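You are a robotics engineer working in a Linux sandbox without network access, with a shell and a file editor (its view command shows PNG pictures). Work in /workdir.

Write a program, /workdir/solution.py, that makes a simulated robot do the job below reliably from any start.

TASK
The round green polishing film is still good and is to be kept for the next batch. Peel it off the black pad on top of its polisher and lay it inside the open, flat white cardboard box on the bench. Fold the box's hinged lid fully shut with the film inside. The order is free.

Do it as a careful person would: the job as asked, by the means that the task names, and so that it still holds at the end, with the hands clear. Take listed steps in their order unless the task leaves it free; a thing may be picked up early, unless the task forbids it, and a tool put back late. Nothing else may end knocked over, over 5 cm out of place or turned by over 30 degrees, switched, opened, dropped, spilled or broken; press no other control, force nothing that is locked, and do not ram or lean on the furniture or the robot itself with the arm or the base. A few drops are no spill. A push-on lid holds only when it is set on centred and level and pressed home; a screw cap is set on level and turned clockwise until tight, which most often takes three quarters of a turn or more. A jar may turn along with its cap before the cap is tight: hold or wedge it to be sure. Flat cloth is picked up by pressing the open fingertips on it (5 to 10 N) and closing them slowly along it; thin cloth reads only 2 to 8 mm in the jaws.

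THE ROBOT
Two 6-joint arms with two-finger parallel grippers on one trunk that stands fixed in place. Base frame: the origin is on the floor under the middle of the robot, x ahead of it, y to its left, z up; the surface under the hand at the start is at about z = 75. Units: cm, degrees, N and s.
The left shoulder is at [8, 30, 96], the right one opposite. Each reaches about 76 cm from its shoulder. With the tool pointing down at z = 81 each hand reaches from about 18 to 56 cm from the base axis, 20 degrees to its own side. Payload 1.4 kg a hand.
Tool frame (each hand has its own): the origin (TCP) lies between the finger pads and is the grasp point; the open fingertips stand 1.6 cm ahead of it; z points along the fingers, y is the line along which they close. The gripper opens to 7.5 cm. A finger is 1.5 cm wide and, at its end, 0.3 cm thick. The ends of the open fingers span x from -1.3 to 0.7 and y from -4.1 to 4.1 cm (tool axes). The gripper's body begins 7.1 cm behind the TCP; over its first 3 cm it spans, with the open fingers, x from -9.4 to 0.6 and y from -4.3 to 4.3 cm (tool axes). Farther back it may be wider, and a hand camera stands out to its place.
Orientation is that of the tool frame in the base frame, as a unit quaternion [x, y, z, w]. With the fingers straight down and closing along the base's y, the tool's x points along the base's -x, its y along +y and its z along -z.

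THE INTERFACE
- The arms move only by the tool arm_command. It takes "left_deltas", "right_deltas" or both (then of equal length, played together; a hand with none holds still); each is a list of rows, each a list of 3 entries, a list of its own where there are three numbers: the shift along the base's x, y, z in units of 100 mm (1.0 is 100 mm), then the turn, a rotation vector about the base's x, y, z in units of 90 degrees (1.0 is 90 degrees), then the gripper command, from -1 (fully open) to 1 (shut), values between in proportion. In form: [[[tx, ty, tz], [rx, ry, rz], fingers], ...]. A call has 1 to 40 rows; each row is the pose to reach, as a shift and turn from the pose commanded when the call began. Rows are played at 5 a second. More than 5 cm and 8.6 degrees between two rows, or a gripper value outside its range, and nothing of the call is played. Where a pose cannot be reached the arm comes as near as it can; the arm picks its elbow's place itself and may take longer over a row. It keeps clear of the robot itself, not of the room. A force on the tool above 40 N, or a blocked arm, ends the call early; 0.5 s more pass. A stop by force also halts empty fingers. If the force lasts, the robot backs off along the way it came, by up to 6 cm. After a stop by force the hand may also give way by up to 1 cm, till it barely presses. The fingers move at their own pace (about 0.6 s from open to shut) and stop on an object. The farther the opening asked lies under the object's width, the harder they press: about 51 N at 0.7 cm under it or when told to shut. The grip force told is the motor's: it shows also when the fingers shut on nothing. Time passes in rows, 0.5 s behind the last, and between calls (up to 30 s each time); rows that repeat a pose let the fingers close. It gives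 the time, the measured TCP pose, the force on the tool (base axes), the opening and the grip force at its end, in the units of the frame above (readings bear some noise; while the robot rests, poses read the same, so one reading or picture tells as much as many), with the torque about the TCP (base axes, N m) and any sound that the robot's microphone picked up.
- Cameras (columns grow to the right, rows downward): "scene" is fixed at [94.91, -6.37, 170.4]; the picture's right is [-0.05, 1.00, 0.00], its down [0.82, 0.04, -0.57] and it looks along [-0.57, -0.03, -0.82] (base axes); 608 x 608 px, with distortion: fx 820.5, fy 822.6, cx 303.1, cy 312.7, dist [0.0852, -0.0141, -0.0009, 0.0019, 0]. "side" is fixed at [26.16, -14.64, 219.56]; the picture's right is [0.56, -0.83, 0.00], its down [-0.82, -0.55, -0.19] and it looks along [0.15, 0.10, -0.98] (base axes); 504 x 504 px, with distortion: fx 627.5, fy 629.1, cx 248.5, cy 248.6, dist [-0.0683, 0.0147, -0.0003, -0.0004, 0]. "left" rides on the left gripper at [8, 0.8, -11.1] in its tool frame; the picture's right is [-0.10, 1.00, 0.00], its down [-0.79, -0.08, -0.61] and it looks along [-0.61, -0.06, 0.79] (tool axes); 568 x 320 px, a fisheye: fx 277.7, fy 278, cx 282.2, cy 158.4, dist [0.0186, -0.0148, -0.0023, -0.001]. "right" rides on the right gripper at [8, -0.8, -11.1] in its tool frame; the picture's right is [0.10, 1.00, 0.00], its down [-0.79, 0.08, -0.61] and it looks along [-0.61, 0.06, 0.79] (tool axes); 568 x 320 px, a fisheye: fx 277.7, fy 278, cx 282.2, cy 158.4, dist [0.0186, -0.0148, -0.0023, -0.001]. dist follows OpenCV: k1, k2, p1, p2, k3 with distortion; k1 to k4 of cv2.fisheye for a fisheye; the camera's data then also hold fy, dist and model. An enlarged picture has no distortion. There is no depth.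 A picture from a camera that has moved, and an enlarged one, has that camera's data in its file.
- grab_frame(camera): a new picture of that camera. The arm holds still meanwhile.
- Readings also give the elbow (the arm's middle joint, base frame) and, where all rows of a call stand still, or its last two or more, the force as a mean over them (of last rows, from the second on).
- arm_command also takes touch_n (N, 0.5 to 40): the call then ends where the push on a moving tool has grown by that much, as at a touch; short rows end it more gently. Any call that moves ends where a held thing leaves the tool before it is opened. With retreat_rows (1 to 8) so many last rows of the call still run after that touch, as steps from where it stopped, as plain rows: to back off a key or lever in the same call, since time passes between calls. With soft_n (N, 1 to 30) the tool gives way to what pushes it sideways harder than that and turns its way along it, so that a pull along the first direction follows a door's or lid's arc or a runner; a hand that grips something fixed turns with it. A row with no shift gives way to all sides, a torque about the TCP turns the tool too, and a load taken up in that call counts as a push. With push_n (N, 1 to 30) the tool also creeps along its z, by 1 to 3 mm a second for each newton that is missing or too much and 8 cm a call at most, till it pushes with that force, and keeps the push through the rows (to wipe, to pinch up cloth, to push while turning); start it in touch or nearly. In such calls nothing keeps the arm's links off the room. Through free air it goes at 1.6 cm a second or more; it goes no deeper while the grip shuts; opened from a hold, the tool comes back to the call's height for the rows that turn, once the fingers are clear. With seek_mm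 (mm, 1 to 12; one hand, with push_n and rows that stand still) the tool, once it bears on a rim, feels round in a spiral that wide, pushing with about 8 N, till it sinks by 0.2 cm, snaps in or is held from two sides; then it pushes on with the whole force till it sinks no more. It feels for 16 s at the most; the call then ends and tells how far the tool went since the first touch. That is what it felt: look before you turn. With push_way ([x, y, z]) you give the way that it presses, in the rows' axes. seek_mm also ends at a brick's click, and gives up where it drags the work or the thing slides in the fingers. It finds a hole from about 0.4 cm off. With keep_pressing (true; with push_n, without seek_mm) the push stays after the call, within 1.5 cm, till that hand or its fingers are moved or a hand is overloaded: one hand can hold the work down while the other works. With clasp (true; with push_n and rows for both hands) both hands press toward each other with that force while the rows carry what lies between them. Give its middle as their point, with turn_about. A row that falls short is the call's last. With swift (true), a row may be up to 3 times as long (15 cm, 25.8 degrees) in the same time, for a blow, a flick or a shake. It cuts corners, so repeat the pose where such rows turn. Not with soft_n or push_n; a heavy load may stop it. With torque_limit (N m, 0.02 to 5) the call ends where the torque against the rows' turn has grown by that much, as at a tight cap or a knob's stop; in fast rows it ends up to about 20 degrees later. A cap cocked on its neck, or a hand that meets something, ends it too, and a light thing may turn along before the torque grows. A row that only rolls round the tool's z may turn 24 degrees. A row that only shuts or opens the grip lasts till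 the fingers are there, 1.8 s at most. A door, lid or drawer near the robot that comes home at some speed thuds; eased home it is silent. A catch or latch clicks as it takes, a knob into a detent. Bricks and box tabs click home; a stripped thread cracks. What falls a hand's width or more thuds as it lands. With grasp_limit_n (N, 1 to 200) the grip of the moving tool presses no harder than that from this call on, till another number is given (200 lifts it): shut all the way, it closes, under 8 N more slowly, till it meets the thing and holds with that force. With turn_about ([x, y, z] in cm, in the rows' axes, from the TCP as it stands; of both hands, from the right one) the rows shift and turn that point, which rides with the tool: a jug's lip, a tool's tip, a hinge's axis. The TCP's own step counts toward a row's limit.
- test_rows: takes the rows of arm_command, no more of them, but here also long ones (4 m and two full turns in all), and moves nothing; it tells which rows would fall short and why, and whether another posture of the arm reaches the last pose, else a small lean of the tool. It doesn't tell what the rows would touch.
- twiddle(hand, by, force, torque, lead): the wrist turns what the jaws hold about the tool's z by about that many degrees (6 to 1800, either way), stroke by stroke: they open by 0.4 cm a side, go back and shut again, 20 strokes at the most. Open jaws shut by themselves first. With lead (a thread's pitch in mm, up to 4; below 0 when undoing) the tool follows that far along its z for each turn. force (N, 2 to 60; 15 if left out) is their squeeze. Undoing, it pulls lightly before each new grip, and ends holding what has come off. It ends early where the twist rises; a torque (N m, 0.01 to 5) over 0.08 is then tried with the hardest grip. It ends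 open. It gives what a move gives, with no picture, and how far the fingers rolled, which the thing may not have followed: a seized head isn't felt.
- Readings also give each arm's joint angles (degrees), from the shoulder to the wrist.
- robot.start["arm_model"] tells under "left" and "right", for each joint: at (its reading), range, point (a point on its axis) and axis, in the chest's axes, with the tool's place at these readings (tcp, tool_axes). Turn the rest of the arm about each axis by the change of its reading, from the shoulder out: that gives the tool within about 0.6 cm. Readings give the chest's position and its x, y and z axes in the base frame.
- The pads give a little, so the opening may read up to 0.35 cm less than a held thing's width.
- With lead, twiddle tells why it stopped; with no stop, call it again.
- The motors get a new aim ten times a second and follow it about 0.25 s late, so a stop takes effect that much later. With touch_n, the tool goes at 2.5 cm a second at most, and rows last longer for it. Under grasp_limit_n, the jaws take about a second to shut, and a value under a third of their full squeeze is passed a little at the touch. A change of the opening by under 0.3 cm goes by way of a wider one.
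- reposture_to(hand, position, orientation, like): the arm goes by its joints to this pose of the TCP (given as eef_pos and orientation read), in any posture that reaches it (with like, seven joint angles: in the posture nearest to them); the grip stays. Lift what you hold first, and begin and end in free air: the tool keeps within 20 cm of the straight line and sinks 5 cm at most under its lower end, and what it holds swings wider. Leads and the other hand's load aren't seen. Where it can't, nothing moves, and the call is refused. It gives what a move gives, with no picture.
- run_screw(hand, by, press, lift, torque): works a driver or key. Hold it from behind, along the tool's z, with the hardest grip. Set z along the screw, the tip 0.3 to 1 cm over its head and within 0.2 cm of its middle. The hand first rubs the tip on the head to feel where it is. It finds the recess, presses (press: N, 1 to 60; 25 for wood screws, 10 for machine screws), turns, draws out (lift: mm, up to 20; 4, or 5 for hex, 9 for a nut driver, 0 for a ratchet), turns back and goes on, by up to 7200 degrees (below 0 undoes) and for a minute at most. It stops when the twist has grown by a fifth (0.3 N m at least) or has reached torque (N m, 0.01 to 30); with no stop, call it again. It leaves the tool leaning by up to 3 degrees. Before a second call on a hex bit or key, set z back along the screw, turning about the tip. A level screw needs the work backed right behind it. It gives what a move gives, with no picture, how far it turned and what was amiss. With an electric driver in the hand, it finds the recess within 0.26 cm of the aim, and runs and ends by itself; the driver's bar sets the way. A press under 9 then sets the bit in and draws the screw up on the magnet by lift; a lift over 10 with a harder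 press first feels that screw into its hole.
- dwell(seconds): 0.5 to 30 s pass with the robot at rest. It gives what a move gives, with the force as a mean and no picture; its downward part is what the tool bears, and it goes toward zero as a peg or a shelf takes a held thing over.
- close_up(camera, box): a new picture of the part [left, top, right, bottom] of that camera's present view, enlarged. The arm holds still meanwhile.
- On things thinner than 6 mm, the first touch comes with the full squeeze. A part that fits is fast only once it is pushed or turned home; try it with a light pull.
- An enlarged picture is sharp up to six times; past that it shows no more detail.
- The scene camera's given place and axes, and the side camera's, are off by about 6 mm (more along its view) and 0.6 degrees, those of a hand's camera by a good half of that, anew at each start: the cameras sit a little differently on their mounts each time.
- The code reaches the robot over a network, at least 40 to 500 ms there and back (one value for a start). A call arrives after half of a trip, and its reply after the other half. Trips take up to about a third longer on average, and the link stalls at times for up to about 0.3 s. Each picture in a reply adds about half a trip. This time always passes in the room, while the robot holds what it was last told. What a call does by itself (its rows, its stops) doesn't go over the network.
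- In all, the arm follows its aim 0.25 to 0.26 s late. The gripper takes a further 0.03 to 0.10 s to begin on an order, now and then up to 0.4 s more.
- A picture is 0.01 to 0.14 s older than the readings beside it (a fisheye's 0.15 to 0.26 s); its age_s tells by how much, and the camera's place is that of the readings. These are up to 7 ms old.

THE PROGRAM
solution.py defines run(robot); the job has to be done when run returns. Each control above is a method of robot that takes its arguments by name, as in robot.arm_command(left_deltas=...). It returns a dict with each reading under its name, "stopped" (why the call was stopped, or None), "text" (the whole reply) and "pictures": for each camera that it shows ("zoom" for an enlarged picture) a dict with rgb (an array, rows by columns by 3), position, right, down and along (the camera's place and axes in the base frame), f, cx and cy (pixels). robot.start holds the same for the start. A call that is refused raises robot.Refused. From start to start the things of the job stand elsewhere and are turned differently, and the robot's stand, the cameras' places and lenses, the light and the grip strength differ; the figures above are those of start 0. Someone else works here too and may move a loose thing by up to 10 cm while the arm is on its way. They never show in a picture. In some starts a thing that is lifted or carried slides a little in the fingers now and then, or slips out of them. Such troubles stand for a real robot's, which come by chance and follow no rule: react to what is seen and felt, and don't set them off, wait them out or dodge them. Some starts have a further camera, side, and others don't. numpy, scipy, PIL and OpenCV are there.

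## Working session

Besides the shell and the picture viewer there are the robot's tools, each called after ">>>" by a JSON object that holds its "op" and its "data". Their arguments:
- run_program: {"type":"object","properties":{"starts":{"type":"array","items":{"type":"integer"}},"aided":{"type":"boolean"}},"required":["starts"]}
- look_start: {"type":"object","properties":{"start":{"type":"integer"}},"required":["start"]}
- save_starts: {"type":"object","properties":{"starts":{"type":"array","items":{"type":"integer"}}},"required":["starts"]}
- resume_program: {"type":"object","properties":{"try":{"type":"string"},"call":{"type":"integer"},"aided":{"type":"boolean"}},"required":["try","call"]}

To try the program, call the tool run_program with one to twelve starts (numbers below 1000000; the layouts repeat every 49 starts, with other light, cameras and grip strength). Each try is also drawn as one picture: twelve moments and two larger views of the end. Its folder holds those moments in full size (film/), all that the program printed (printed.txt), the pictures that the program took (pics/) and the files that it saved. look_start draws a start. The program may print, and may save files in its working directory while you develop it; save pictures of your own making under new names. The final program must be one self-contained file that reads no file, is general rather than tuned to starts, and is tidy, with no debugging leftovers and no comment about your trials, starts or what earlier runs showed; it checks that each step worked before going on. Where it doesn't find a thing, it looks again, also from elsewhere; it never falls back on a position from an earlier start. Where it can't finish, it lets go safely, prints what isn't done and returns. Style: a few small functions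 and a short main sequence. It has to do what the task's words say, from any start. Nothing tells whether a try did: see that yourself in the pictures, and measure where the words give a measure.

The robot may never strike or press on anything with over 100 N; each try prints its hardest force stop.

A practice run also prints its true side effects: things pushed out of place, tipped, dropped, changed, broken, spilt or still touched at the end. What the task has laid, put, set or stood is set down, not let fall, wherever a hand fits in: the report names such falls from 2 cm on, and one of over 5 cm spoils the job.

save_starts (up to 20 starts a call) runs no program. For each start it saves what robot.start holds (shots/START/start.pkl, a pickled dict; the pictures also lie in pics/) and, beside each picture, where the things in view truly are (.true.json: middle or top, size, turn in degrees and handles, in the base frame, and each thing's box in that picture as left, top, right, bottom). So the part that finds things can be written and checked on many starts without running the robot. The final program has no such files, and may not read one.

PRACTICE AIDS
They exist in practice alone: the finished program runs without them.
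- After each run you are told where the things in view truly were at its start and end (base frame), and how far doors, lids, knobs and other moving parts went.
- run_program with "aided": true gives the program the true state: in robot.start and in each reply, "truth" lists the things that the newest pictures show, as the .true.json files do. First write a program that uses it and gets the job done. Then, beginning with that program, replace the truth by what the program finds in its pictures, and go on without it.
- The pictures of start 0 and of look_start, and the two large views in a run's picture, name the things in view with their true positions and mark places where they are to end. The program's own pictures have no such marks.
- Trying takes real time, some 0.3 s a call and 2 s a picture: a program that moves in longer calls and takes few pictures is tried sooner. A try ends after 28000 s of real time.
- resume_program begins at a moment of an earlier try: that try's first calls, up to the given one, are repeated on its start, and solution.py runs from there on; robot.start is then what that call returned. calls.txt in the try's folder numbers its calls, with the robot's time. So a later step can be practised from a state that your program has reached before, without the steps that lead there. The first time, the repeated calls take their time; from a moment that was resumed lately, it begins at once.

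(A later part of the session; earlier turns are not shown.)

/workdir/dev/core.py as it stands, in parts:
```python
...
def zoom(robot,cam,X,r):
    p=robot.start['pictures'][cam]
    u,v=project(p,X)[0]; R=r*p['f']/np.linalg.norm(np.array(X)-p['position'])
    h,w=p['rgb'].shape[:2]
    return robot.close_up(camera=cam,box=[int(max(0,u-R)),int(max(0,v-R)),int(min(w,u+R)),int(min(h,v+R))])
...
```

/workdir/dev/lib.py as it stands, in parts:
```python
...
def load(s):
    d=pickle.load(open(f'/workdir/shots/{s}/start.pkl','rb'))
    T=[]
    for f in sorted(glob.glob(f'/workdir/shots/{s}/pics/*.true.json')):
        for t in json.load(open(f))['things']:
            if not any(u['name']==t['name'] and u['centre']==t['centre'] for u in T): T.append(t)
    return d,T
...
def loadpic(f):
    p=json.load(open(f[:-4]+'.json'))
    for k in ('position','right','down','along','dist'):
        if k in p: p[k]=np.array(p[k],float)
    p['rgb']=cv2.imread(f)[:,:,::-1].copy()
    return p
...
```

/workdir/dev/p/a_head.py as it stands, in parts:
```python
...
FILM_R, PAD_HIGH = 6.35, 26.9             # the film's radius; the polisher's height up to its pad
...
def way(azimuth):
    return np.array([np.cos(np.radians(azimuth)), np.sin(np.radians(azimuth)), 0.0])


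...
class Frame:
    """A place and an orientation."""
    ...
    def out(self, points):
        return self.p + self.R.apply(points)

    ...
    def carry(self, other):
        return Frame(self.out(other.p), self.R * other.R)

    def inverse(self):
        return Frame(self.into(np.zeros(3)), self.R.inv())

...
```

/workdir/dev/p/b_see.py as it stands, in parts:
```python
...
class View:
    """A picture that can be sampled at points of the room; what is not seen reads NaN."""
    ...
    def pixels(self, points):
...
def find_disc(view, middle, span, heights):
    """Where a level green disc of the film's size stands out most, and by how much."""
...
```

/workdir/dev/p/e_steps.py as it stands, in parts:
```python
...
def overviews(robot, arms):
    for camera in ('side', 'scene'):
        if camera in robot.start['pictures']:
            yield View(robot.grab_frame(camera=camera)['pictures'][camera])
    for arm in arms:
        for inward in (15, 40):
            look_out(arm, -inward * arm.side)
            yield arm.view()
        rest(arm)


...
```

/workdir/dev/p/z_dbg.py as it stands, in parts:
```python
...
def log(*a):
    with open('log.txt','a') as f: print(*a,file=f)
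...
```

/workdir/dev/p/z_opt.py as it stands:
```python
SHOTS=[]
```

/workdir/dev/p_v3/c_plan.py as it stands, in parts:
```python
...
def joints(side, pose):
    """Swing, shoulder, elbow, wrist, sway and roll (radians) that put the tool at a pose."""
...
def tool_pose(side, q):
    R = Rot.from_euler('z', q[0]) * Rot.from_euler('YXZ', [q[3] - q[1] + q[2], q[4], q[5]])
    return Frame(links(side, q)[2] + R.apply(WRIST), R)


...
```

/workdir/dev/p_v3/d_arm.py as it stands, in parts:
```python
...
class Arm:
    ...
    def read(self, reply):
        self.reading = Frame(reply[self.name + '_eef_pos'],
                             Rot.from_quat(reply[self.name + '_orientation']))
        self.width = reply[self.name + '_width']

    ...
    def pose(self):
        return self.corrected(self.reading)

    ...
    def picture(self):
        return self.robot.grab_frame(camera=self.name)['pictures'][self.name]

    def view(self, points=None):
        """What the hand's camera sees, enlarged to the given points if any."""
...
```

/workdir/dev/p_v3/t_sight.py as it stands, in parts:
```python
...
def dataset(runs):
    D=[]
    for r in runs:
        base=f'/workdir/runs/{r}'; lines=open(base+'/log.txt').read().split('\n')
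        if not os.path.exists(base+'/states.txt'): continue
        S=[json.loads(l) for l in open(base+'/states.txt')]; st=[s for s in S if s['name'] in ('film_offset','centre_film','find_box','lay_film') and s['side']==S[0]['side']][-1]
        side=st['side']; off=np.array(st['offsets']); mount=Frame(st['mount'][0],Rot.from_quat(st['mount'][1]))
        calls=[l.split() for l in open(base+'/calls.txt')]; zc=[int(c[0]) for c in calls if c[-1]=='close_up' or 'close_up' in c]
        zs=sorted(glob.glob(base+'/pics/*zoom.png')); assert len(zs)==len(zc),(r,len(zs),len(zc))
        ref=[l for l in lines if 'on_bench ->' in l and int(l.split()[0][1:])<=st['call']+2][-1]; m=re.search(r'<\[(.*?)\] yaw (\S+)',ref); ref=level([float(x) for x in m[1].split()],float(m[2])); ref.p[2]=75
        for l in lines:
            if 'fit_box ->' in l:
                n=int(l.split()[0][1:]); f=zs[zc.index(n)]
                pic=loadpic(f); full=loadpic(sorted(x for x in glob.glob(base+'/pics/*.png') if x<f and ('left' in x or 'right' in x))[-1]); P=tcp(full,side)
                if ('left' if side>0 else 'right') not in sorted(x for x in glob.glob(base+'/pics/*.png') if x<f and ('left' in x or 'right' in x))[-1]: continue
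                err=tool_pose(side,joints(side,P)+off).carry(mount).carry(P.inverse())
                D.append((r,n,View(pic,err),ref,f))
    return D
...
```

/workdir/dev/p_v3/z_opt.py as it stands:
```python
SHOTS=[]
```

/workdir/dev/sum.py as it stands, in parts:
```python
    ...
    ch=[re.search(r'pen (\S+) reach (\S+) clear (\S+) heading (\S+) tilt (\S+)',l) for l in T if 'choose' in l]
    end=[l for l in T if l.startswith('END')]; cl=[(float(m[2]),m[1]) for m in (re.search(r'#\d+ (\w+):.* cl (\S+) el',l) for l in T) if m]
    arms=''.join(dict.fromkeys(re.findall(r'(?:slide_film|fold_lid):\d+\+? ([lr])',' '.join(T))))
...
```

View /tmp/m.png

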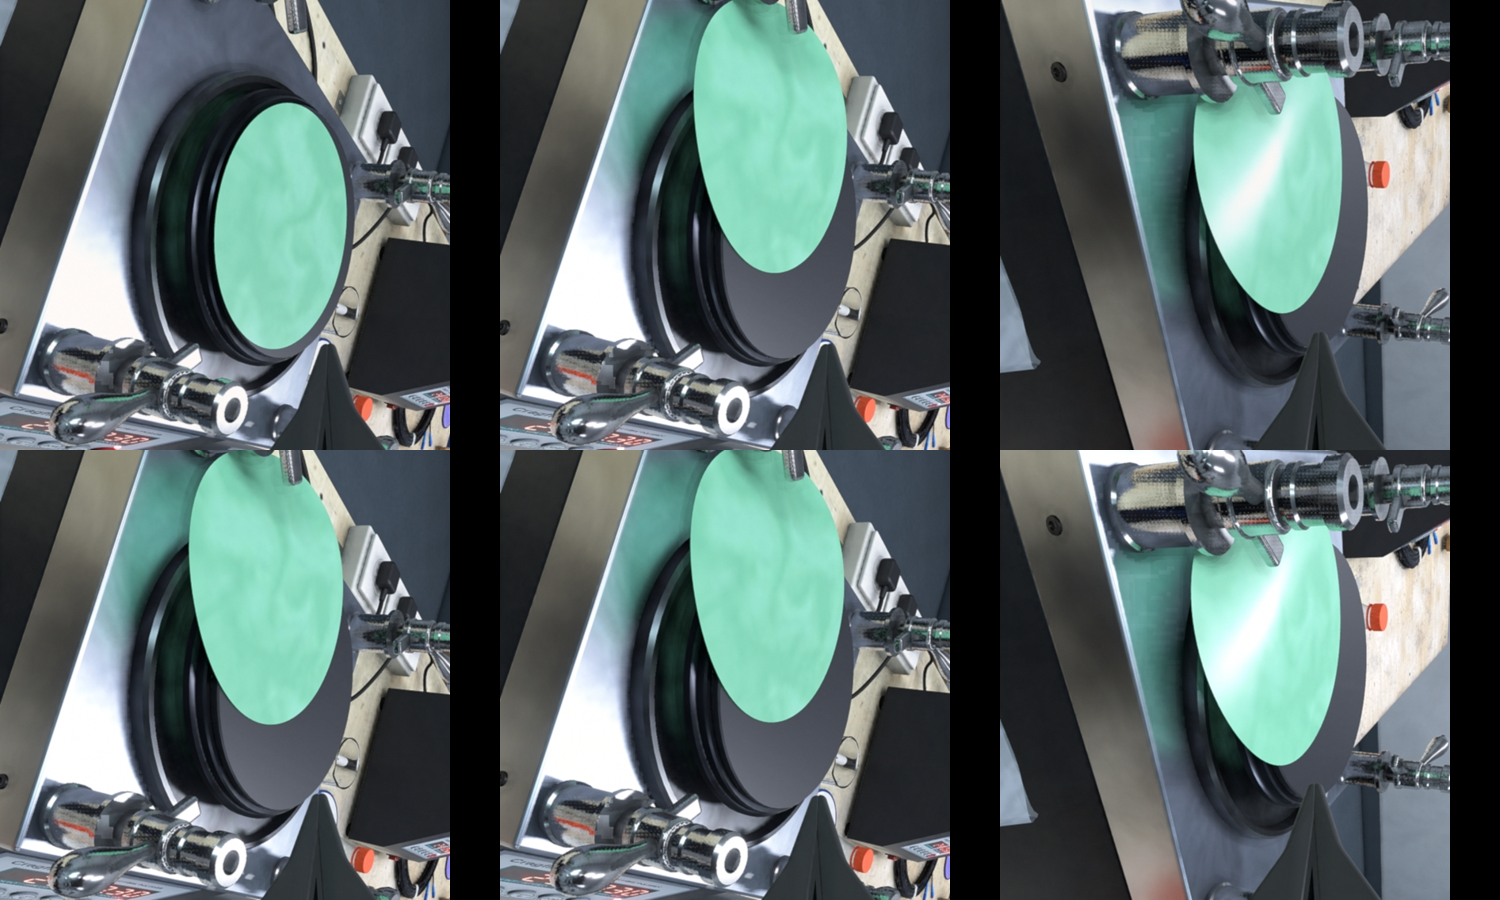

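```bash
cd /workdir/runs/040_start122; sed -n 44,64p calls.txt | cut -c1-200; cat /workdir/dev/p/res.sh; ls /workdir/dev/p
```

```text
44 98.9 s arm_command
45 99.1 s grab_frame
46 99.2 s close_up
47 104.6 s arm_command
48 106.7 s arm_command
49 106.8 s grab_frame
50 107.0 s close_up
51 110.4 s arm_command
52 111.3 s arm_command
53 112.1 s arm_command
54 112.9 s arm_command
55 114.7 s arm_command
56 115.8 s arm_command
57 117.7 s arm_command
58 120.1 s arm_command
59 123.2 s arm_command
60 128.6 s arm_command
61 128.7 s grab_frame
62 128.9 s close_up
63 134.4 s arm_command
64 136.5 s arm_command
#!/bin/bash
# res.sh RUN NAME experiment.py [index] : builds a solution that resumes at that step
cd /workdir/dev/p; python3 - "$@" <<'P'
import sys,json
S=[json.loads(l) for l in open('/workdir/runs/%s/states.txt'%sys.argv[1])]
d=[s for s in S if s['name']==sys.argv[2]][int(sys.argv[4]) if len(sys.argv)>4 else 0]
pad=[s for s in S if s['name']=='slide_film'][0]['args'][0]
open('z_res.py','w').write('STATE=%r\nPAD=%r\n'%(d,pad)+open(sys.argv[3]).read()+'\ndef _run(robot):\n    arm,args=undump(robot,STATE); NCALL[0]=STATE["call"]; experiment(arm,unfl(PAD),*args)\n')
print('resume at call',d['call'])
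P
./build.sh z_dbg.py z_opt.py z_res.py
a_head.py
b_see.py
build.sh
c_plan.py
d_arm.py
e_steps.py
m_f2.py
m_new.py
m_old.py
res.sh
t_box.py
t_box2.py
t_cal.py
t_false.py
t_fold.py
t_fold2.py
t_fold3.py
t_fold4.py
t_glare.py
t_glare2.py
t_inbox.py
t_lid.py
t_look.py
t_off.py
t_pad.py
t_place.py
t_plan.py
t_plan2.py
t_prof.py
t_rest.py
t_ring.py
t_scene.py
t_scene2.py
t_shut.py
t_sight.py
t_sight2.py
t_sim.py
t_tip.py
t_tip2.py
t_tip3.py
t_wd.py
t_x.py
x_data.py
x_f2.py
x_f3.py
x_fold.py
x_lay.py
x_nudge.py
x_osc.py
x_stroke.py
z_dbg.py
z_opt.py
z_res.py
```

```bash
cd /workdir/runs; python3 - <<'E'
import glob,re,numpy as np
for d in sorted(glob.glob('03[128]_*')+glob.glob('040_*')):
    L=open(d+'/log.txt').read().split('\n')
    cal=None;out=[]
    for l in L:
        m=re.search(r'calibrate -> <\[([^\]]*)\]',l)
        if m: cal=np.array(m.group(1).split(),float)
        m=re.search(r'sight_film -> <\[([^\]]*)\]',l)
        if m and cal is not None:
            p=np.array(m.group(1).split(),float); out.append('%.1f/%+.1f'%(np.linalg.norm((p-cal)[:2]),(p-cal)[2]))
        if 'peel_film ->' in l: break
    print(d,' '.join(out))
E
```

```text
031_start50 0.3/+0.0 4.1/+0.1 4.1/-0.0
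031_start51 0.4/+0.0 4.0/+0.1 3.4/-0.3
031_start52 0.3/+0.1 4.1/+0.0 4.1/-0.0
031_start58 0.0/-0.0 3.8/-0.1 3.8/-0.1
031_start61 0.0/+0.0 4.3/-0.1 4.0/-0.0
031_start70 0.0/+0.0 3.4/+0.0 3.5/+0.1
031_start74 0.1/+0.1 4.3/-0.0 4.3/-0.2
031_start79 0.5/+0.1 2.6/+0.1 4.6/+0.0 4.6/-0.1
031_start84 0.0/+0.0 3.9/+0.0 3.6/+0.1
031_start86 0.3/+0.1 2.4/+0.1 4.7/-0.0 4.7/-0.1
031_start90 0.0/+0.1 2.2/+0.1 4.5/+0.0 4.4/+0.0
031_start93 0.1/-0.0 3.4/+0.0 3.1/+0.3
032_start102 0.1/+0.1 3.5/+0.2 3.3/+0.2
032_start104 
032_start105 0.0/+0.0 3.4/+0.0 3.2/-0.1
032_start106 0.1/+0.1 2.3/+0.1 4.2/+0.1 3.9/+0.3
032_start109 0.1/+0.0 3.8/+0.0 3.7/+0.0
032_start112 0.1/-0.1 4.0/+0.0 3.9/+0.0
032_start116 0.0/-0.0 3.7/+0.0 3.6/+0.0
032_start118 0.0/+0.0 3.7/+0.0 3.6/-0.0
032_start124 0.0/-0.0 2.4/+0.0 4.1/+0.0 4.0/+0.0
032_start125 0.0/+0.0 4.3/+0.0 4.2/-0.1
032_start127 0.1/+0.3 3.6/+0.3 3.3/+0.7
032_start129 0.3/+0.0 4.2/+0.0 4.2/-0.1
038_start104 0.1/+0.0 3.9/+0.0 3.9/+0.0
038_start113 0.1/+0.1 2.3/+0.1 4.6/+0.0 4.5/-0.0
038_start114 0.1/+0.0 2.5/+0.0 4.3/+0.0 3.9/-0.3
038_start130 0.2/-0.0 4.2/+0.0 4.0/-0.0
038_start131 0.0/+0.0 3.8/+0.0 3.8/-0.0
038_start134 0.1/+0.0 2.4/+0.1 4.5/+0.0 4.3/-0.1
038_start136 0.0/+0.0 4.0/+0.0 3.7/+0.1
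038_start137 0.0/+0.1 3.7/+0.1 3.4/+0.3
038_start140 0.1/+0.0 3.6/+0.1 3.3/-0.2
038_start141 0.1/+0.0 0.8/+0.1 1.8/+0.1 3.2/+0.1 4.2/+0.1 3.9/-0.0
038_start143 0.3/-0.0 3.9/-0.0 4.1/+0.1
038_start146 0.3/+0.0 4.0/+0.0 3.7/+0.1
040_start108 0.1/+0.1 3.9/+0.0 4.2/-0.8
040_start111 0.1/+0.0 1.5/+0.1 3.3/+0.1 3.2/-0.1
040_start114 0.1/+0.0 2.5/+0.1 4.3/-0.0 3.9/-0.3
040_start115 0.1/-0.0 3.6/-0.0 3.7/-0.0
040_start117 0.2/+0.0 2.5/+0.0 4.2/-0.0 4.3/-0.0
040_start120 0.0/+0.0 4.1/-0.0 4.2/-0.1
040_start121 0.1/+0.1 4.2/+0.1 4.3/-0.2
040_start122 0.1/+0.0 0.8/+0.0 6.2/+1.5 6.7/+0.5 6.3/+1.7 6.5/+0.4 6.1/+1.4 4.3/-0.6
040_start142 0.1/+0.0 3.4/+0.1 3.2/+0.4
040_start144 0.2/+0.0 2.3/+0.1 4.2/+0.0 4.4/-0.0
040_start145 0.0/-0.0 3.8/+0.0 3.9/-0.0
040_start163 0.0/+0.0 2.5/+0.1 4.3/-0.0 3.9/-0.3
```

```bash
cd /workdir/dev/p; cat t_sight2.py | head -60; cat t_inbox.py | head -40; cat /workdir/runs/040_start122/pics/061_zoom.json; head -c 1500 /workdir/runs/040_start122/states.txt
```

```text
from t_cal import *
import multiprocessing as mp
D=[]
for r,n,pic,eye,axes,p,yaw,f in pickle.load(open('/tmp/sights.pkl','rb')):
    v=View(pic,I); v.eye,v.axes=eye,axes; D.append((r,n,v,level(p,yaw)))
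PAR=[None]
def edge_table(image, pixels, along, ridge):
    w,sh,k=PAR[0]
    across = along[:, ::-1] * [-1, 1] / np.linalg.norm(along, axis=1)[:, None]
    patch = (pixels[:, None, None] + np.arange(-40, 40.1, 0.25)[:, None, None] * across[:, None, None]
             + np.linspace(-1, 1, 5)[:, None] * along[:, None, None])
    profile = ndimage.map_coordinates(image, [patch[..., 1], patch[..., 0]], order=1, cval=np.nan)
    profile = ndimage.gaussian_filter1d(profile.mean(axis=2), 2, axis=1)
    outer,inner = [np.maximum(profile - np.roll(profile, shift, axis=1), 0) for shift in (-sh, sh)]
    strength = np.nan_to_num(np.sqrt(inner * (outer+w*inner)))
    strength[:, :sh] = strength[:, -sh:] = 0
    return across, strength / (strength + k)
import t_cal; t_cal.edge_table=edge_table
def job(a):
    PAR[0],i=a; r,n,v,ref=D[i]
    rims=find_squares(v,ref.out(RIM_HIGH*UP),3,RIM_HALF,ref.yaw+np.arange(-6,7,3),0.6); b,c=fit_box(v,rims[0].shifted(-RIM_HIGH*UP))
    wrong=ref.shifted(7*way(i*77.)); rims=find_squares(v,wrong.out(RIM_HIGH*UP),3,RIM_HALF,ref.yaw+np.arange(-6,7,3),0.6); b2,c2=fit_box(v,rims[0].shifted(-RIM_HIGH*UP))
    return [*(b.p-ref.p),*np.degrees(b.R.apply(UP)[:2]),c.mean(),c2.mean(),np.linalg.norm(b2.p-wrong.p),np.linalg.norm(b2.p-ref.p)]
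if __name__=='__main__':
  with mp.Pool(2) as p:
    for par in eval(sys.argv[1]):
        A=np.array(p.map(job,[(par,i) for i in range(len(D))])); runs=np.array([d[0] for d in D])
        for r in set(runs): A[runs==r,:2]-=np.median(A[runs==r,:2],0)
        e=np.linalg.norm(A[:,:2],axis=1); t=np.linalg.norm(A[:,3:5],axis=1)
        print(par,'xy',np.percentile(e,[50,90,100]),'z',np.median(A[:,2]).round(2),np.percentile(abs(A[:,2]),[50,90,100]),'tilt',np.percentile(t,[50,90,100]),'clear',np.sort(A[:,5])[[0,1,2,6,32]],'wrong',np.sort(A[A[:,8]>2,6])[-5:],[(D[i][0][2:],D[i][1]) for i in np.argsort(-t)[:3]],flush=True)
import sys,time,os,pickle,glob,re; sys.path.insert(0,'..')
os.environ['OMP_NUM_THREADS']='1'; os.environ['OPENBLAS_NUM_THREADS']='1'
O={}
for f in ('a_head','b_see'): exec(open('../p_v3/'+f+'.py').read(),O)
for f in ('a_head','b_see'): exec(open(f+'.py').read())
cv2.setNumThreads(1)
from lib import loadpic
np.set_printoptions(precision=2,suppress=True,linewidth=200)
L=pickle.load(open('../layouts.pkl','rb'))
def one(d):
    s=int(re.search(r'start(\d+)',d)[1]); l=L[s%49]; near=level([*l['box'][:2],75],l['hinge']); I=level([0,0,0]); out=[]
    F=[f for f in sorted(glob.glob(d+'/pics/*_zoom.png'))]
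    for f in F[:1]+F[-3:]:
        pic=loadpic(f); view=View(pic,I)
        rims=find_squares(view,near.out(RIM_HIGH*UP),6,RIM_HALF,near.yaw+np.arange(-9,10,3),.6); box,clear=fit_box(view,rims[0].shifted(-RIM_HIGH*UP))
        ov=O['View'](pic,I); sc,disc=O['find_disc'](ov,box.p,8,[box.p[2]+FLOOR]); of,oc=O['fit_film'](ov,Frame(disc.p,box.R),.5)
        sc2,_=find_disc(view,box.p,8,[box.p[2]+FLOOR]); nf=find_film(view,box,8,[FLOOR],.5)
        out.append((F.index(f)-len(F) if f!=F[0] else 0,s,clear.mean(),sc,oc.mean(),sc2,np.linalg.norm(nf.p-of.p) if nf else -1))
    return out
if __name__=='__main__':
    from multiprocessing import Pool
    R=np.array(sum(Pool(2).map(one,[d for d in sorted(glob.glob('/workdir/runs/03[12]_*')) if '104' not in d]),[]))
    for k in (0,-3,-2,-1):
        r=R[R[:,0]==k]; print(k,'boxclear',np.percentile(r[:,2],[0,50,100]),'old score',np.percentile(r[:,3],[0,50,100]),'filmclear',np.percentile(r[:,4],[0,50,100]),'new score',np.percentile(r[:,5],[0,50,100]),'diff',np.percentile(r[:,6],[0,10,50,100]))
{"position": [50.4, 28.65, 119.04], "right": [0.4605, -0.0331, 0.887], "down": [-0.5286, -0.813, 0.244], "along": [0.7131, -0.5812, -0.392], "f": 727.1, "cx": 426.6, "cy": 499.1, "age_s": 0.234}{"call": 12, "name": "find_box", "side": 1, "opening": 0, "offsets": [0.0, 0.0, 0.0, 0.0, 0.0, 0.0], "mount": [[0.5131226158456661, 0.2852881458793842, -0.0022117433183963713], [0.0015400925682585438, 0.0050467653553470096, -6.792126139529285e-05, 0.9999860767335871]], "sent": [[40.77332974640646, 20.68251437630924, 113.0], [0.6800365412004425, 0.5218103908749658, 0.31353531447614474, 0.4086071771070589]], "sightings": [], "args": [[[76.51282286206154, 17.821950534579326, 101.9], [0.0, 0.0, 0.37955284729043115, 0.925170057942715]]]}
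{"call": 20, "name": "peel_film", "side": 1, "opening": 0, "offsets": [-0.007910367304614425, 0.0015561228726924416, -0.002013133732841414, 0.022321319194759777, 0.0017224597875902037, 0.035043834339772845], "mount": [[0.5131226158456661, 0.2852881458793842, -0.0022117433183963713], [0.0015400925682585438, 0.0050467653553470096, -6.792126139529285e-05, 0.9999860767335871]], "sent": [[59.768372522452225, 20.689639506982513, 114.21454850409349], [0.592144528596524, 0.6169087024444447, 0.37191004609080724, 0.3612082885514197]], "sightings": [[[-0.5018221846492795, 1.4554857984639924, 1.4271001635619334, 2.5041499170493147, -0.08127449046545543, 1.4707315276907547], [[-11.695204179592025, -8.57784195377917, 29.80417877127805], [0.30350218973935233, 0.8965589449613618, 0.3068843685793521, -0.09945080871888637]], [0.0, 0.0, 75.0], [1000000000.0, 1000000000.0, 0.552430550088692, 3.418010541918502]], [[-0.35103004651266057, 1.2577001301935475, 1.074887360
```

```bash
cd /workdir/dev/p; cat > t_peel.py <<'E'
import sys,time,os,pickle,glob,re,json; sys.path.insert(0,'..')
os.environ['OMP_NUM_THREADS']='1'; os.environ['OPENBLAS_NUM_THREADS']='1'
for f in ('a_head','b_see','c_plan','d_arm','e_steps'): exec(open(f+'.py').read())
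cv2.setNumThreads(1)
from lib import loadpic
np.set_printoptions(precision=2,suppress=True,linewidth=200)
def unfl(x): return Frame(x[0],Rot.from_quat(x[1]))
def camframe(p): return Frame(p['position'],Rot.from_matrix(np.array([p['right'],p['down'],p['along']]).T))
S0=pickle.load(open(sorted(glob.glob('/workdir/shots/*/start.pkl'))[0],'rb'))
CAM={n:Frame(S0[n+'_eef_pos'],Rot.from_quat(S0[n+'_orientation'])).inverse().carry(camframe(S0['pictures'][n])) for n in ('left','right')}
def views(d):
    """(kind, view, pad, logged film) for each sight_film after calibrate"""
    S=[json.loads(l) for l in open(d+'/states.txt')]; st=[s for s in S if s['name']=='slide_film']
    if not st: return []
    st=st[0]; side=st['side']; name='left' if side>0 else 'right'; off=np.array(st['offsets']); mount=unfl(st['mount']); pad=unfl(st['args'][0])
    ev=[];last=''
    for l in open(d+'/log.txt'):
        m=re.match(r'#\d+ (\w+):',l)
        if m: last=m[1]
        m=re.search(r'#(\d+) sight_film -> (?:<\[([^\]]*)\])?',l)
        if m: ev.append((int(m[1]),last,np.array(m[2].split(),float) if m[2] else None))
    Z=sorted(glob.glob(d+'/pics/*_zoom.png')); calls=[l.split() for l in open(d+'/calls.txt')]
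    cz=[int(c[0]) for c in calls if c[-1]=='close_up']; out=[]
    for n,kind,p in ev[1:]:
        f=Z[cz.index(n)]; pic=loadpic(f); k=int(os.path.basename(f)[:3])
        raw=loadpic(sorted(g for g in glob.glob(d+'/pics/*_%s.png'%name) if int(os.path.basename(g)[:3])<k)[-1])
        reading=camframe(raw).carry(CAM[name].inverse()); pose=tool_pose(side,joints(side,reading)+off)
        err=pose.carry(mount).carry(reading.inverse()); out.append((kind,View(pic,err),pad,p,f,View(raw,err)))
    return out
def draw(view,curves):
    im=view.picture['rgb'].copy()
    for pts,col in curves:
        for u,v in view.pixels(pts): cv2.circle(im,(int(round(u)),int(round(v))),2,col,-1)
    return im
RING=np.array([way(a) for a in range(0,360,6)])
if __name__=='__main__':
    V=views('/workdir/runs/040_start122'); ims=[]
    for kind,v,pad,p,f,raw in V[1:5]+V[-1:]:
        sc,disc=find_disc(v,pad.p,8,[pad.p[2]]); print(kind,f[-12:],p,disc,pad.p)
        ims.append(draw(v,[(disc+FILM_R*RING,(255,0,0)),(pad.p+6.75*RING,(255,255,0)),(p+FILM_R*RING,(0,0,255))]))
    ims.append(cv2.resize(V[2][5].picture['rgb'],(568,320))); ims[-1]=np.vstack([ims[-1],np.zeros((248,568,3),np.uint8)])
    cv2.imwrite('/tmp/m.png',np.vstack([np.hstack(ims[:3]),np.hstack(ims[3:])])[...,::-1])
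E
python3 t_peel.py
```

```text
look_at_pad 045_zoom.png [ 75.71  18.07 102.08] [ 75.51  17.86 102.03] [ 76.51  17.86 102.03]
look_at_pad 061_zoom.png [ 74.12  23.58 103.57] [ 76.01  22.36 102.03] [ 76.51  17.86 102.03]
peel_film 066_zoom.png [ 75.71  24.53 102.51] [ 75.51  23.36 102.03] [ 76.51  17.86 102.03]
look_at_pad 081_zoom.png [ 73.98  23.66 103.71] [ 76.01  22.36 102.03] [ 76.51  17.86 102.03]
peel_film 104_zoom.png [ 76.53  22.11 101.45] [ 75.51  23.36 102.03] [ 76.51  17.86 102.03]
```

View /tmp/m.png

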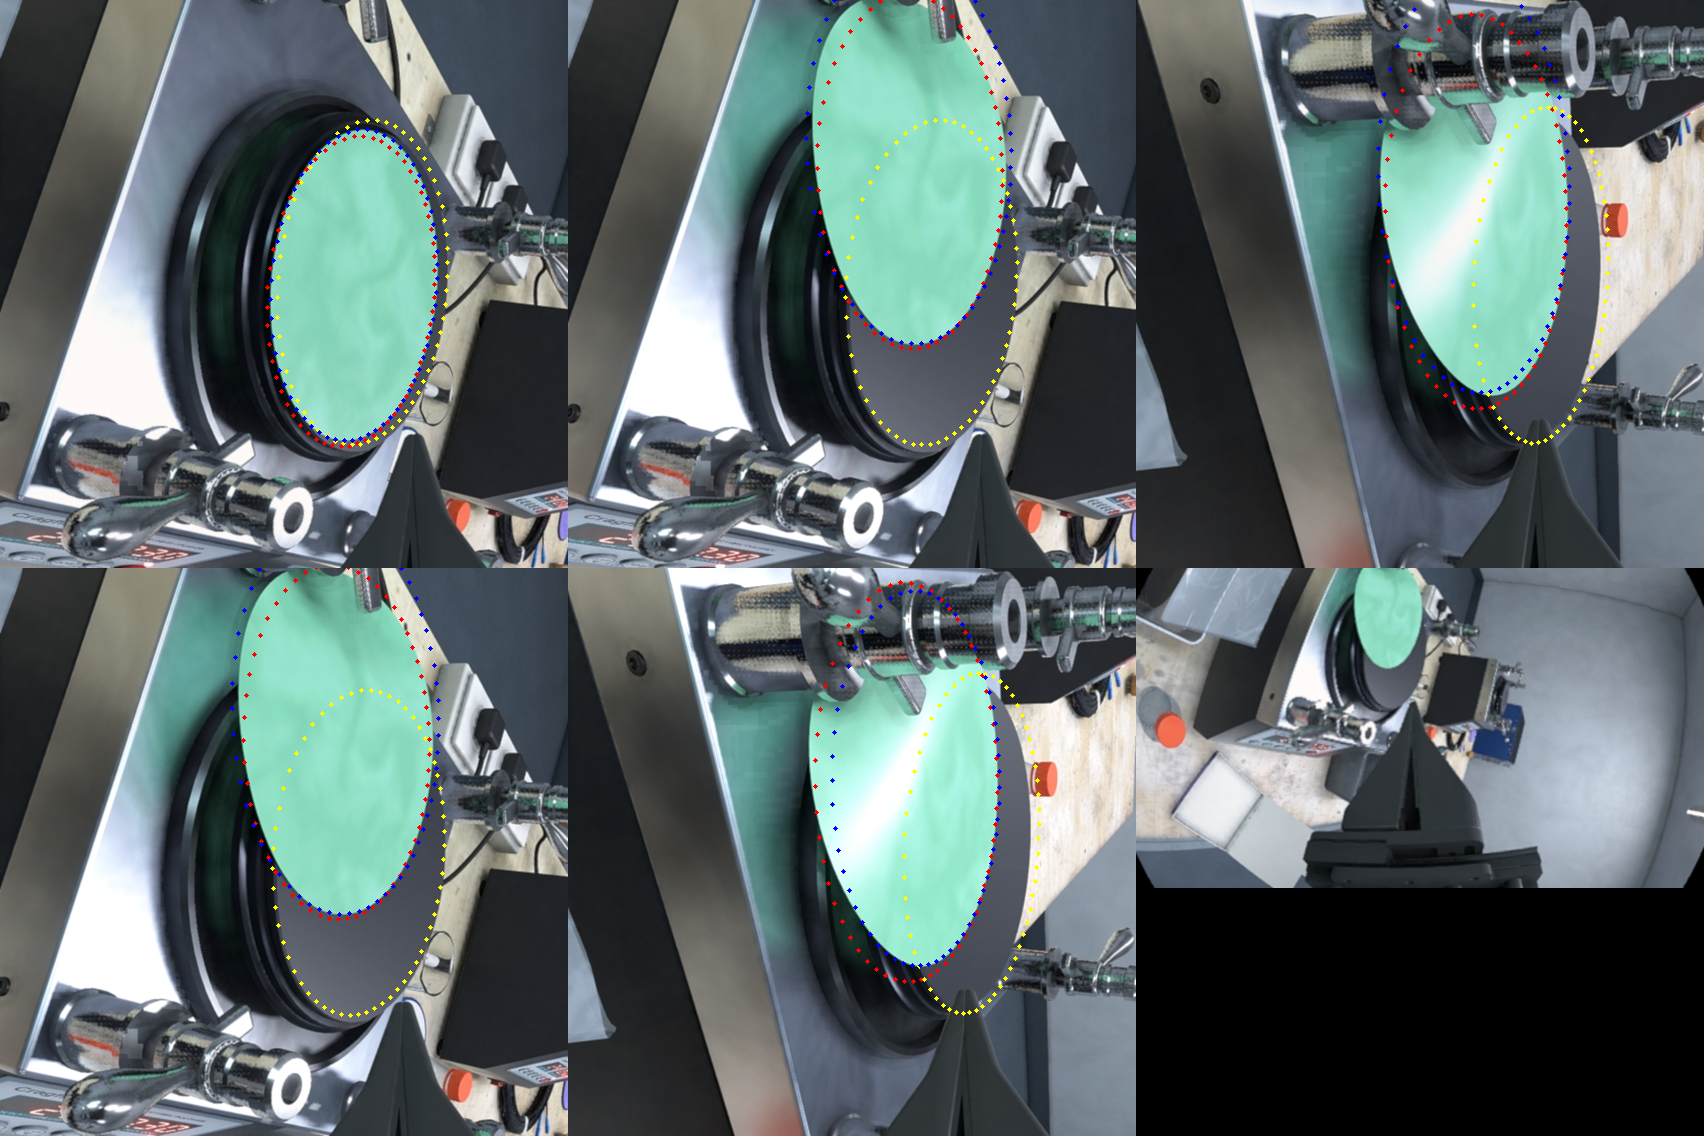

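```bash
cd /workdir; cat > solution.py <<'E'
def run(robot):
    o=robot.grab_frame(camera='side')
    for t in o['truth']:
        if t['name'] in ('polishing film','rubber polishing pad'): print(t['name'],t['centre'],t.get('top_z'))
    robot.close_up(camera='side',box=[200,110,330,240])
E
python3 -c "
import json;print(open('/workdir/runs/040_start122/pics/000_side.json').read())"
```

```text
{"position": [68.9, 18.65, 186.11], "right": [-0.722, 0.6919, 0.0], "down": [0.6715, 0.7008, -0.2406], "along": [-0.1664, -0.1737, -0.9706], "f": 526.2, "cx": 248.5, "cy": 248.6, "fy": 527.5, "dist": [-0.0683, 0.0147, -0.0003, -0.0004, 0], "model": "radial", "age_s": 0.029}
```

>>> {"op": "resume_program", "data": {"try": "040_start122", "call": 41, "aided": true}}

```text
start 122: the program ran to its end; ended at 89 s after 2 calls; force stops 0; side effects: film green is still touched; picture: runs/041_start122/film.png
truly, at the start (base frame, cm): polishing film middle [76.9, 17.6, 101.9]; lapping film box middle [53.5, -1.3, 75.7], turned -167.0 degrees; film box lid middle [55.9, -12.1, 82.3], turned to 125.0 degrees (shut 0.0, open 125.0); bottle cap middle [52.8, 19.8, 90.2], turned -25.0 degrees; water bottle middle [52.8, 19.8, 82.8], turned -25.0 degrees; masking tape roll middle [47.4, 29.5, 76.0], turned -15.0 degrees; rubber polishing pad middle [60.2, 38.5, 81.5], turned -48.0 degrees; rubber polishing pad middle [60.5, 38.1, 81.5], turned -48.0 degrees; rubber polishing pad middle [60.9, 37.7, 81.5], turned -48.0 degrees; rubber polishing pad middle [61.3, 37.3, 81.5], turned -48.0 degrees; rubber polishing pad middle [61.7, 36.9, 81.5], turned -48.0 degrees; start key middle [34.8, 36.4, 87.0], slid to -0.0 (shut 0.0, open 0.1); mains switch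 middle [35.4, 33.1, 78.5], turned to 12.0 degrees (shut -12.0, open 12.0); clear plastic tub middle [63.6, 34.6, 78.7], turned -48.0 degrees; clear key middle [33.2, 38.0, 87.0], slid to -0.0 (shut 0.0, open 0.1); clear plastic bag middle [67.5, 30.6, 82.4]
truly, at the end (base frame, cm): polishing film middle [75.3, 19.5, 102.9]; lapping film box middle [53.5, -1.3, 75.7], turned -167.0 degrees; film box lid middle [55.9, -12.1, 82.3], turned to 125.0 degrees (shut 0.0, open 125.0); rubber polishing pad middle [76.9, 17.6, 101.6], turned -45.0 degrees; platen middle [76.9, 17.6, 100.8], turned to -0.0 degrees (shut 0.0, open 360.0); back left clamp lever middle [76.0, 31.3, 104.3], turned to 0.0 degrees (shut 0.0, open 115.0); platen crank middle [76.6, 16.9, 100.0], turned to 0.0 degrees (shut 0.0, open 360.0); front left clamp lever middle [62.1, 17.7, 104.3], turned to 0.0 degrees (shut 0.0, open 115.0); second fibre polisher middle [74.8, 15.1, 91.2], turned -46.0 degrees; clear plastic bag middle [67.5, 30.6, 82.4]; back right clamp lever middle [90.7, 15.5, 104.3], turned to 0.0 degrees (shut 0.0, open 115.0); bottle cap middle [52.8, 19.8, 90.2], turned -25.0 degrees; front right clamp lever middle [77.6, 2.8, 104.3], turned to 0.0 degrees (shut 0.0, open 115.0); mode key middle [61.8, 10.4, 87.0], slid to -0.0 (shut 0.0, open 0.1); up key middle [63.3, 8.8, 87.0], slid to -0.0 (shut 0.0, open 0.1); down key middle [64.9, 7.2, 87.0], slid to -0.0 (shut 0.0, open 0.1)
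truly, parts that move: film box lid turns from 0 (shut) to 125 (open) degrees: 125 at the start, 125 to 125 on the way, 125 at the end; start key slides from 0 (shut) to 1 (open) mm: -0 at the start, -0 to -0 on the way, -0 at the end; mains switch turns from -12 (shut) to 12 (open) degrees: 12 at the start, 12 to 12 on the way, 12 at the end; clear key slides from 0 (shut) to 1 (open) mm: -0 at the start, -0 to -0 on the way, -0 at the end; front right clamp lever turns from 0 (shut) to 115 (open) degrees: 112 at the start, 0 to 112 on the way, 0 at the end; jog key slides from 0 (shut) to 1 (open) mm: -0 at the start, -0 to -0 on the way, -0 at the end; down key slides from 0 (shut) to 1 (open) mm: -0 at the start, -0 to -0 on the way, -0 at the end; up key slides from 0 (shut) to 1 (open) mm: -0 at the start, -0 to -0 on the way, -0 at the end
polishing film [75.3, 19.4, 102.9] 103.4
rubber polishing pad [76.9, 17.6, 101.6] None
```

```bash
cd /workdir/runs/041_start122; ls . pics film
```

```text
.:
calls.txt
film
film.png
pics
printed.txt
solution.py

film:
00_0s.png
01_5s.png
02_17s.png
03_25s.png
04_32s.png
05_38s.png
06_53s.png
07_58s.png
08_64s.png
09_72s.png
10_84s.png
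11_89s.png

pics:
056_side.json
056_side.png
057_zoom.json
057_zoom.png
```

View /workdir/runs/041_start122/film.png

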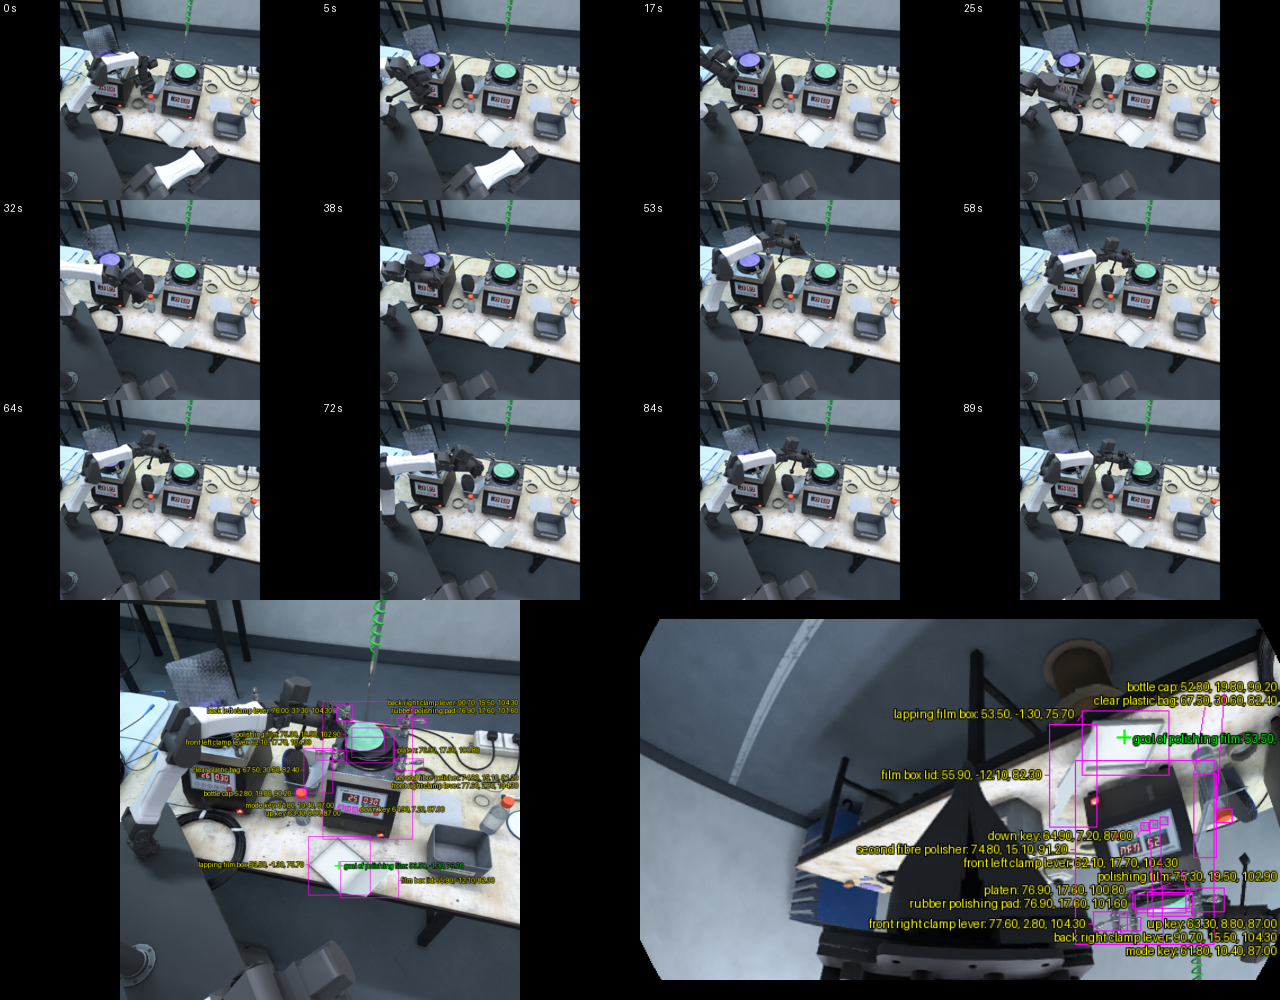

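```bash
cd /workdir; cat > solution.py <<'E'
import numpy as np
def shot(robot):
    o=robot.grab_frame(camera='left')
    o=robot.close_up(camera='scene',box=[300,160,440,280])
    for t in o['truth']:
        if t['name'] in ('polishing film',): print(t['name'],t['centre'],t.get('top_z'))
def run(robot):
    shot(robot)
    for k in range(1,5):
        d=np.array([0.56,-0.57,4.25])/4
        o=robot.arm_command(left_deltas=[[(d*t/10).tolist(),[0,0,0],1] for t in (.5,1)])
        print(o['left_eef_pos'])
        shot(robot)
E
```

```text
(no output)
```

>>> {"op": "resume_program", "data": {"try": "040_start122", "call": 41, "aided": true}}

```text
start 122: the program ran to its end; ended at 94 s after 14 calls; force stops 0; side effects: none; picture: runs/042_start122/film.png
truly, at the start (base frame, cm): polishing film middle [76.9, 17.6, 101.9]; lapping film box middle [53.5, -1.3, 75.7], turned -167.0 degrees; film box lid middle [55.9, -12.1, 82.3], turned to 125.0 degrees (shut 0.0, open 125.0); bottle cap middle [52.8, 19.8, 90.2], turned -25.0 degrees; water bottle middle [52.8, 19.8, 82.8], turned -25.0 degrees; masking tape roll middle [47.4, 29.5, 76.0], turned -15.0 degrees; rubber polishing pad middle [60.2, 38.5, 81.5], turned -48.0 degrees; rubber polishing pad middle [60.5, 38.1, 81.5], turned -48.0 degrees; rubber polishing pad middle [60.9, 37.7, 81.5], turned -48.0 degrees; rubber polishing pad middle [61.3, 37.3, 81.5], turned -48.0 degrees; rubber polishing pad middle [61.7, 36.9, 81.5], turned -48.0 degrees; start key middle [34.8, 36.4, 87.0], slid to -0.0 (shut 0.0, open 0.1); mains switch middle [35.4, 33.1, 78.5], turned to 12.0 degrees (shut -12.0, open 12.0); clear plastic tub middle [63.6, 34.6, 78.7], turned -48.0 degrees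; clear key middle [33.2, 38.0, 87.0], slid to -0.0 (shut 0.0, open 0.1); clear plastic bag middle [67.5, 30.6, 82.4]
truly, at the end (base frame, cm): polishing film middle [76.0, 19.2, 101.9]; lapping film box middle [53.5, -1.3, 75.7], turned -167.0 degrees; film box lid middle [55.9, -12.1, 82.3], turned to 125.0 degrees (shut 0.0, open 125.0); back left clamp lever middle [76.0, 31.3, 104.3], turned to 0.0 degrees (shut 0.0, open 115.0); rubber polishing pad middle [76.9, 17.6, 101.6], turned -45.0 degrees; platen middle [76.9, 17.6, 100.8], turned to -0.0 degrees (shut 0.0, open 360.0); front left clamp lever middle [62.1, 17.7, 104.3], turned to 0.0 degrees (shut 0.0, open 115.0); back right clamp lever middle [90.7, 15.5, 104.3], turned to 0.0 degrees (shut 0.0, open 115.0); second fibre polisher middle [74.8, 15.1, 91.2], turned -46.0 degrees; front right clamp lever middle [77.6, 2.8, 104.3], turned to 0.0 degrees (shut 0.0, open 115.0); clear plastic bag middle [67.5, 30.6, 82.4]; bottle cap middle [52.8, 19.8, 90.2], turned -25.0 degrees; mode key middle [61.8, 10.4, 87.0], slid to -0.0 (shut 0.0, open 0.1); up key middle [63.3, 8.8, 87.0], slid to -0.0 (shut 0.0, open 0.1); down key middle [64.9, 7.2, 87.0], slid to -0.0 (shut 0.0, open 0.1); jog key middle [66.5, 5.6, 87.0], slid to -0.0 (shut 0.0, open 0.1)
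truly, parts that move: film box lid turns from 0 (shut) to 125 (open) degrees: 125 at the start, 125 to 125 on the way, 125 at the end; start key slides from 0 (shut) to 1 (open) mm: -0 at the start, -0 to -0 on the way, -0 at the end; mains switch turns from -12 (shut) to 12 (open) degrees: 12 at the start, 12 to 12 on the way, 12 at the end; clear key slides from 0 (shut) to 1 (open) mm: -0 at the start, -0 to -0 on the way, -0 at the end; platen turns from 0 (shut) to 360 (open) degrees: -0 at the start, -0 to -0 on the way, -0 at the end; back left clamp lever turns from 0 (shut) to 115 (open) degrees: 0 at the start, 0 to 0 on the way, 0 at the end; front left clamp lever turns from 0 (shut) to 115 (open) degrees: 0 at the start, 0 to 0 on the way, 0 at the end; back right clamp lever turns from 0 (shut) to 115 (open) degrees: 0 at the start, 0 to 0 on the way, 0 at the end
polishing film [75.4, 19.5, 102.8] 103.5
[70.84, 23.6, 102.87]
polishing film [75.9, 19.3, 102.2] 102.5
[70.88, 23.58, 104.26]
polishing film [76.0, 19.2, 101.9] 101.9
[70.96, 23.48, 105.93]
polishing film [76.0, 19.2, 101.9] 101.9
[71.18, 23.43, 106.94]
polishing film [76.0, 19.2, 101.9] 101.9
```

```bash
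cd /workdir/runs/042_start122/pics; python3 -c "
from PIL import Image
import glob
W=Image.new('RGB',(1900,600))
for k,f in enumerate(sorted(glob.glob('*zoom.png'))):
    i=Image.open(f).convert('RGB'); i.thumbnail((380,380)); W.paste(i,(k*380,0))
for k,f in enumerate(sorted(glob.glob('*left.png'))):
    i=Image.open(f).convert('RGB'); i.thumbnail((380,380)); W.paste(i,(k*380,380))
W.save('/tmp/m.png')"
```

```text
(no output)
```

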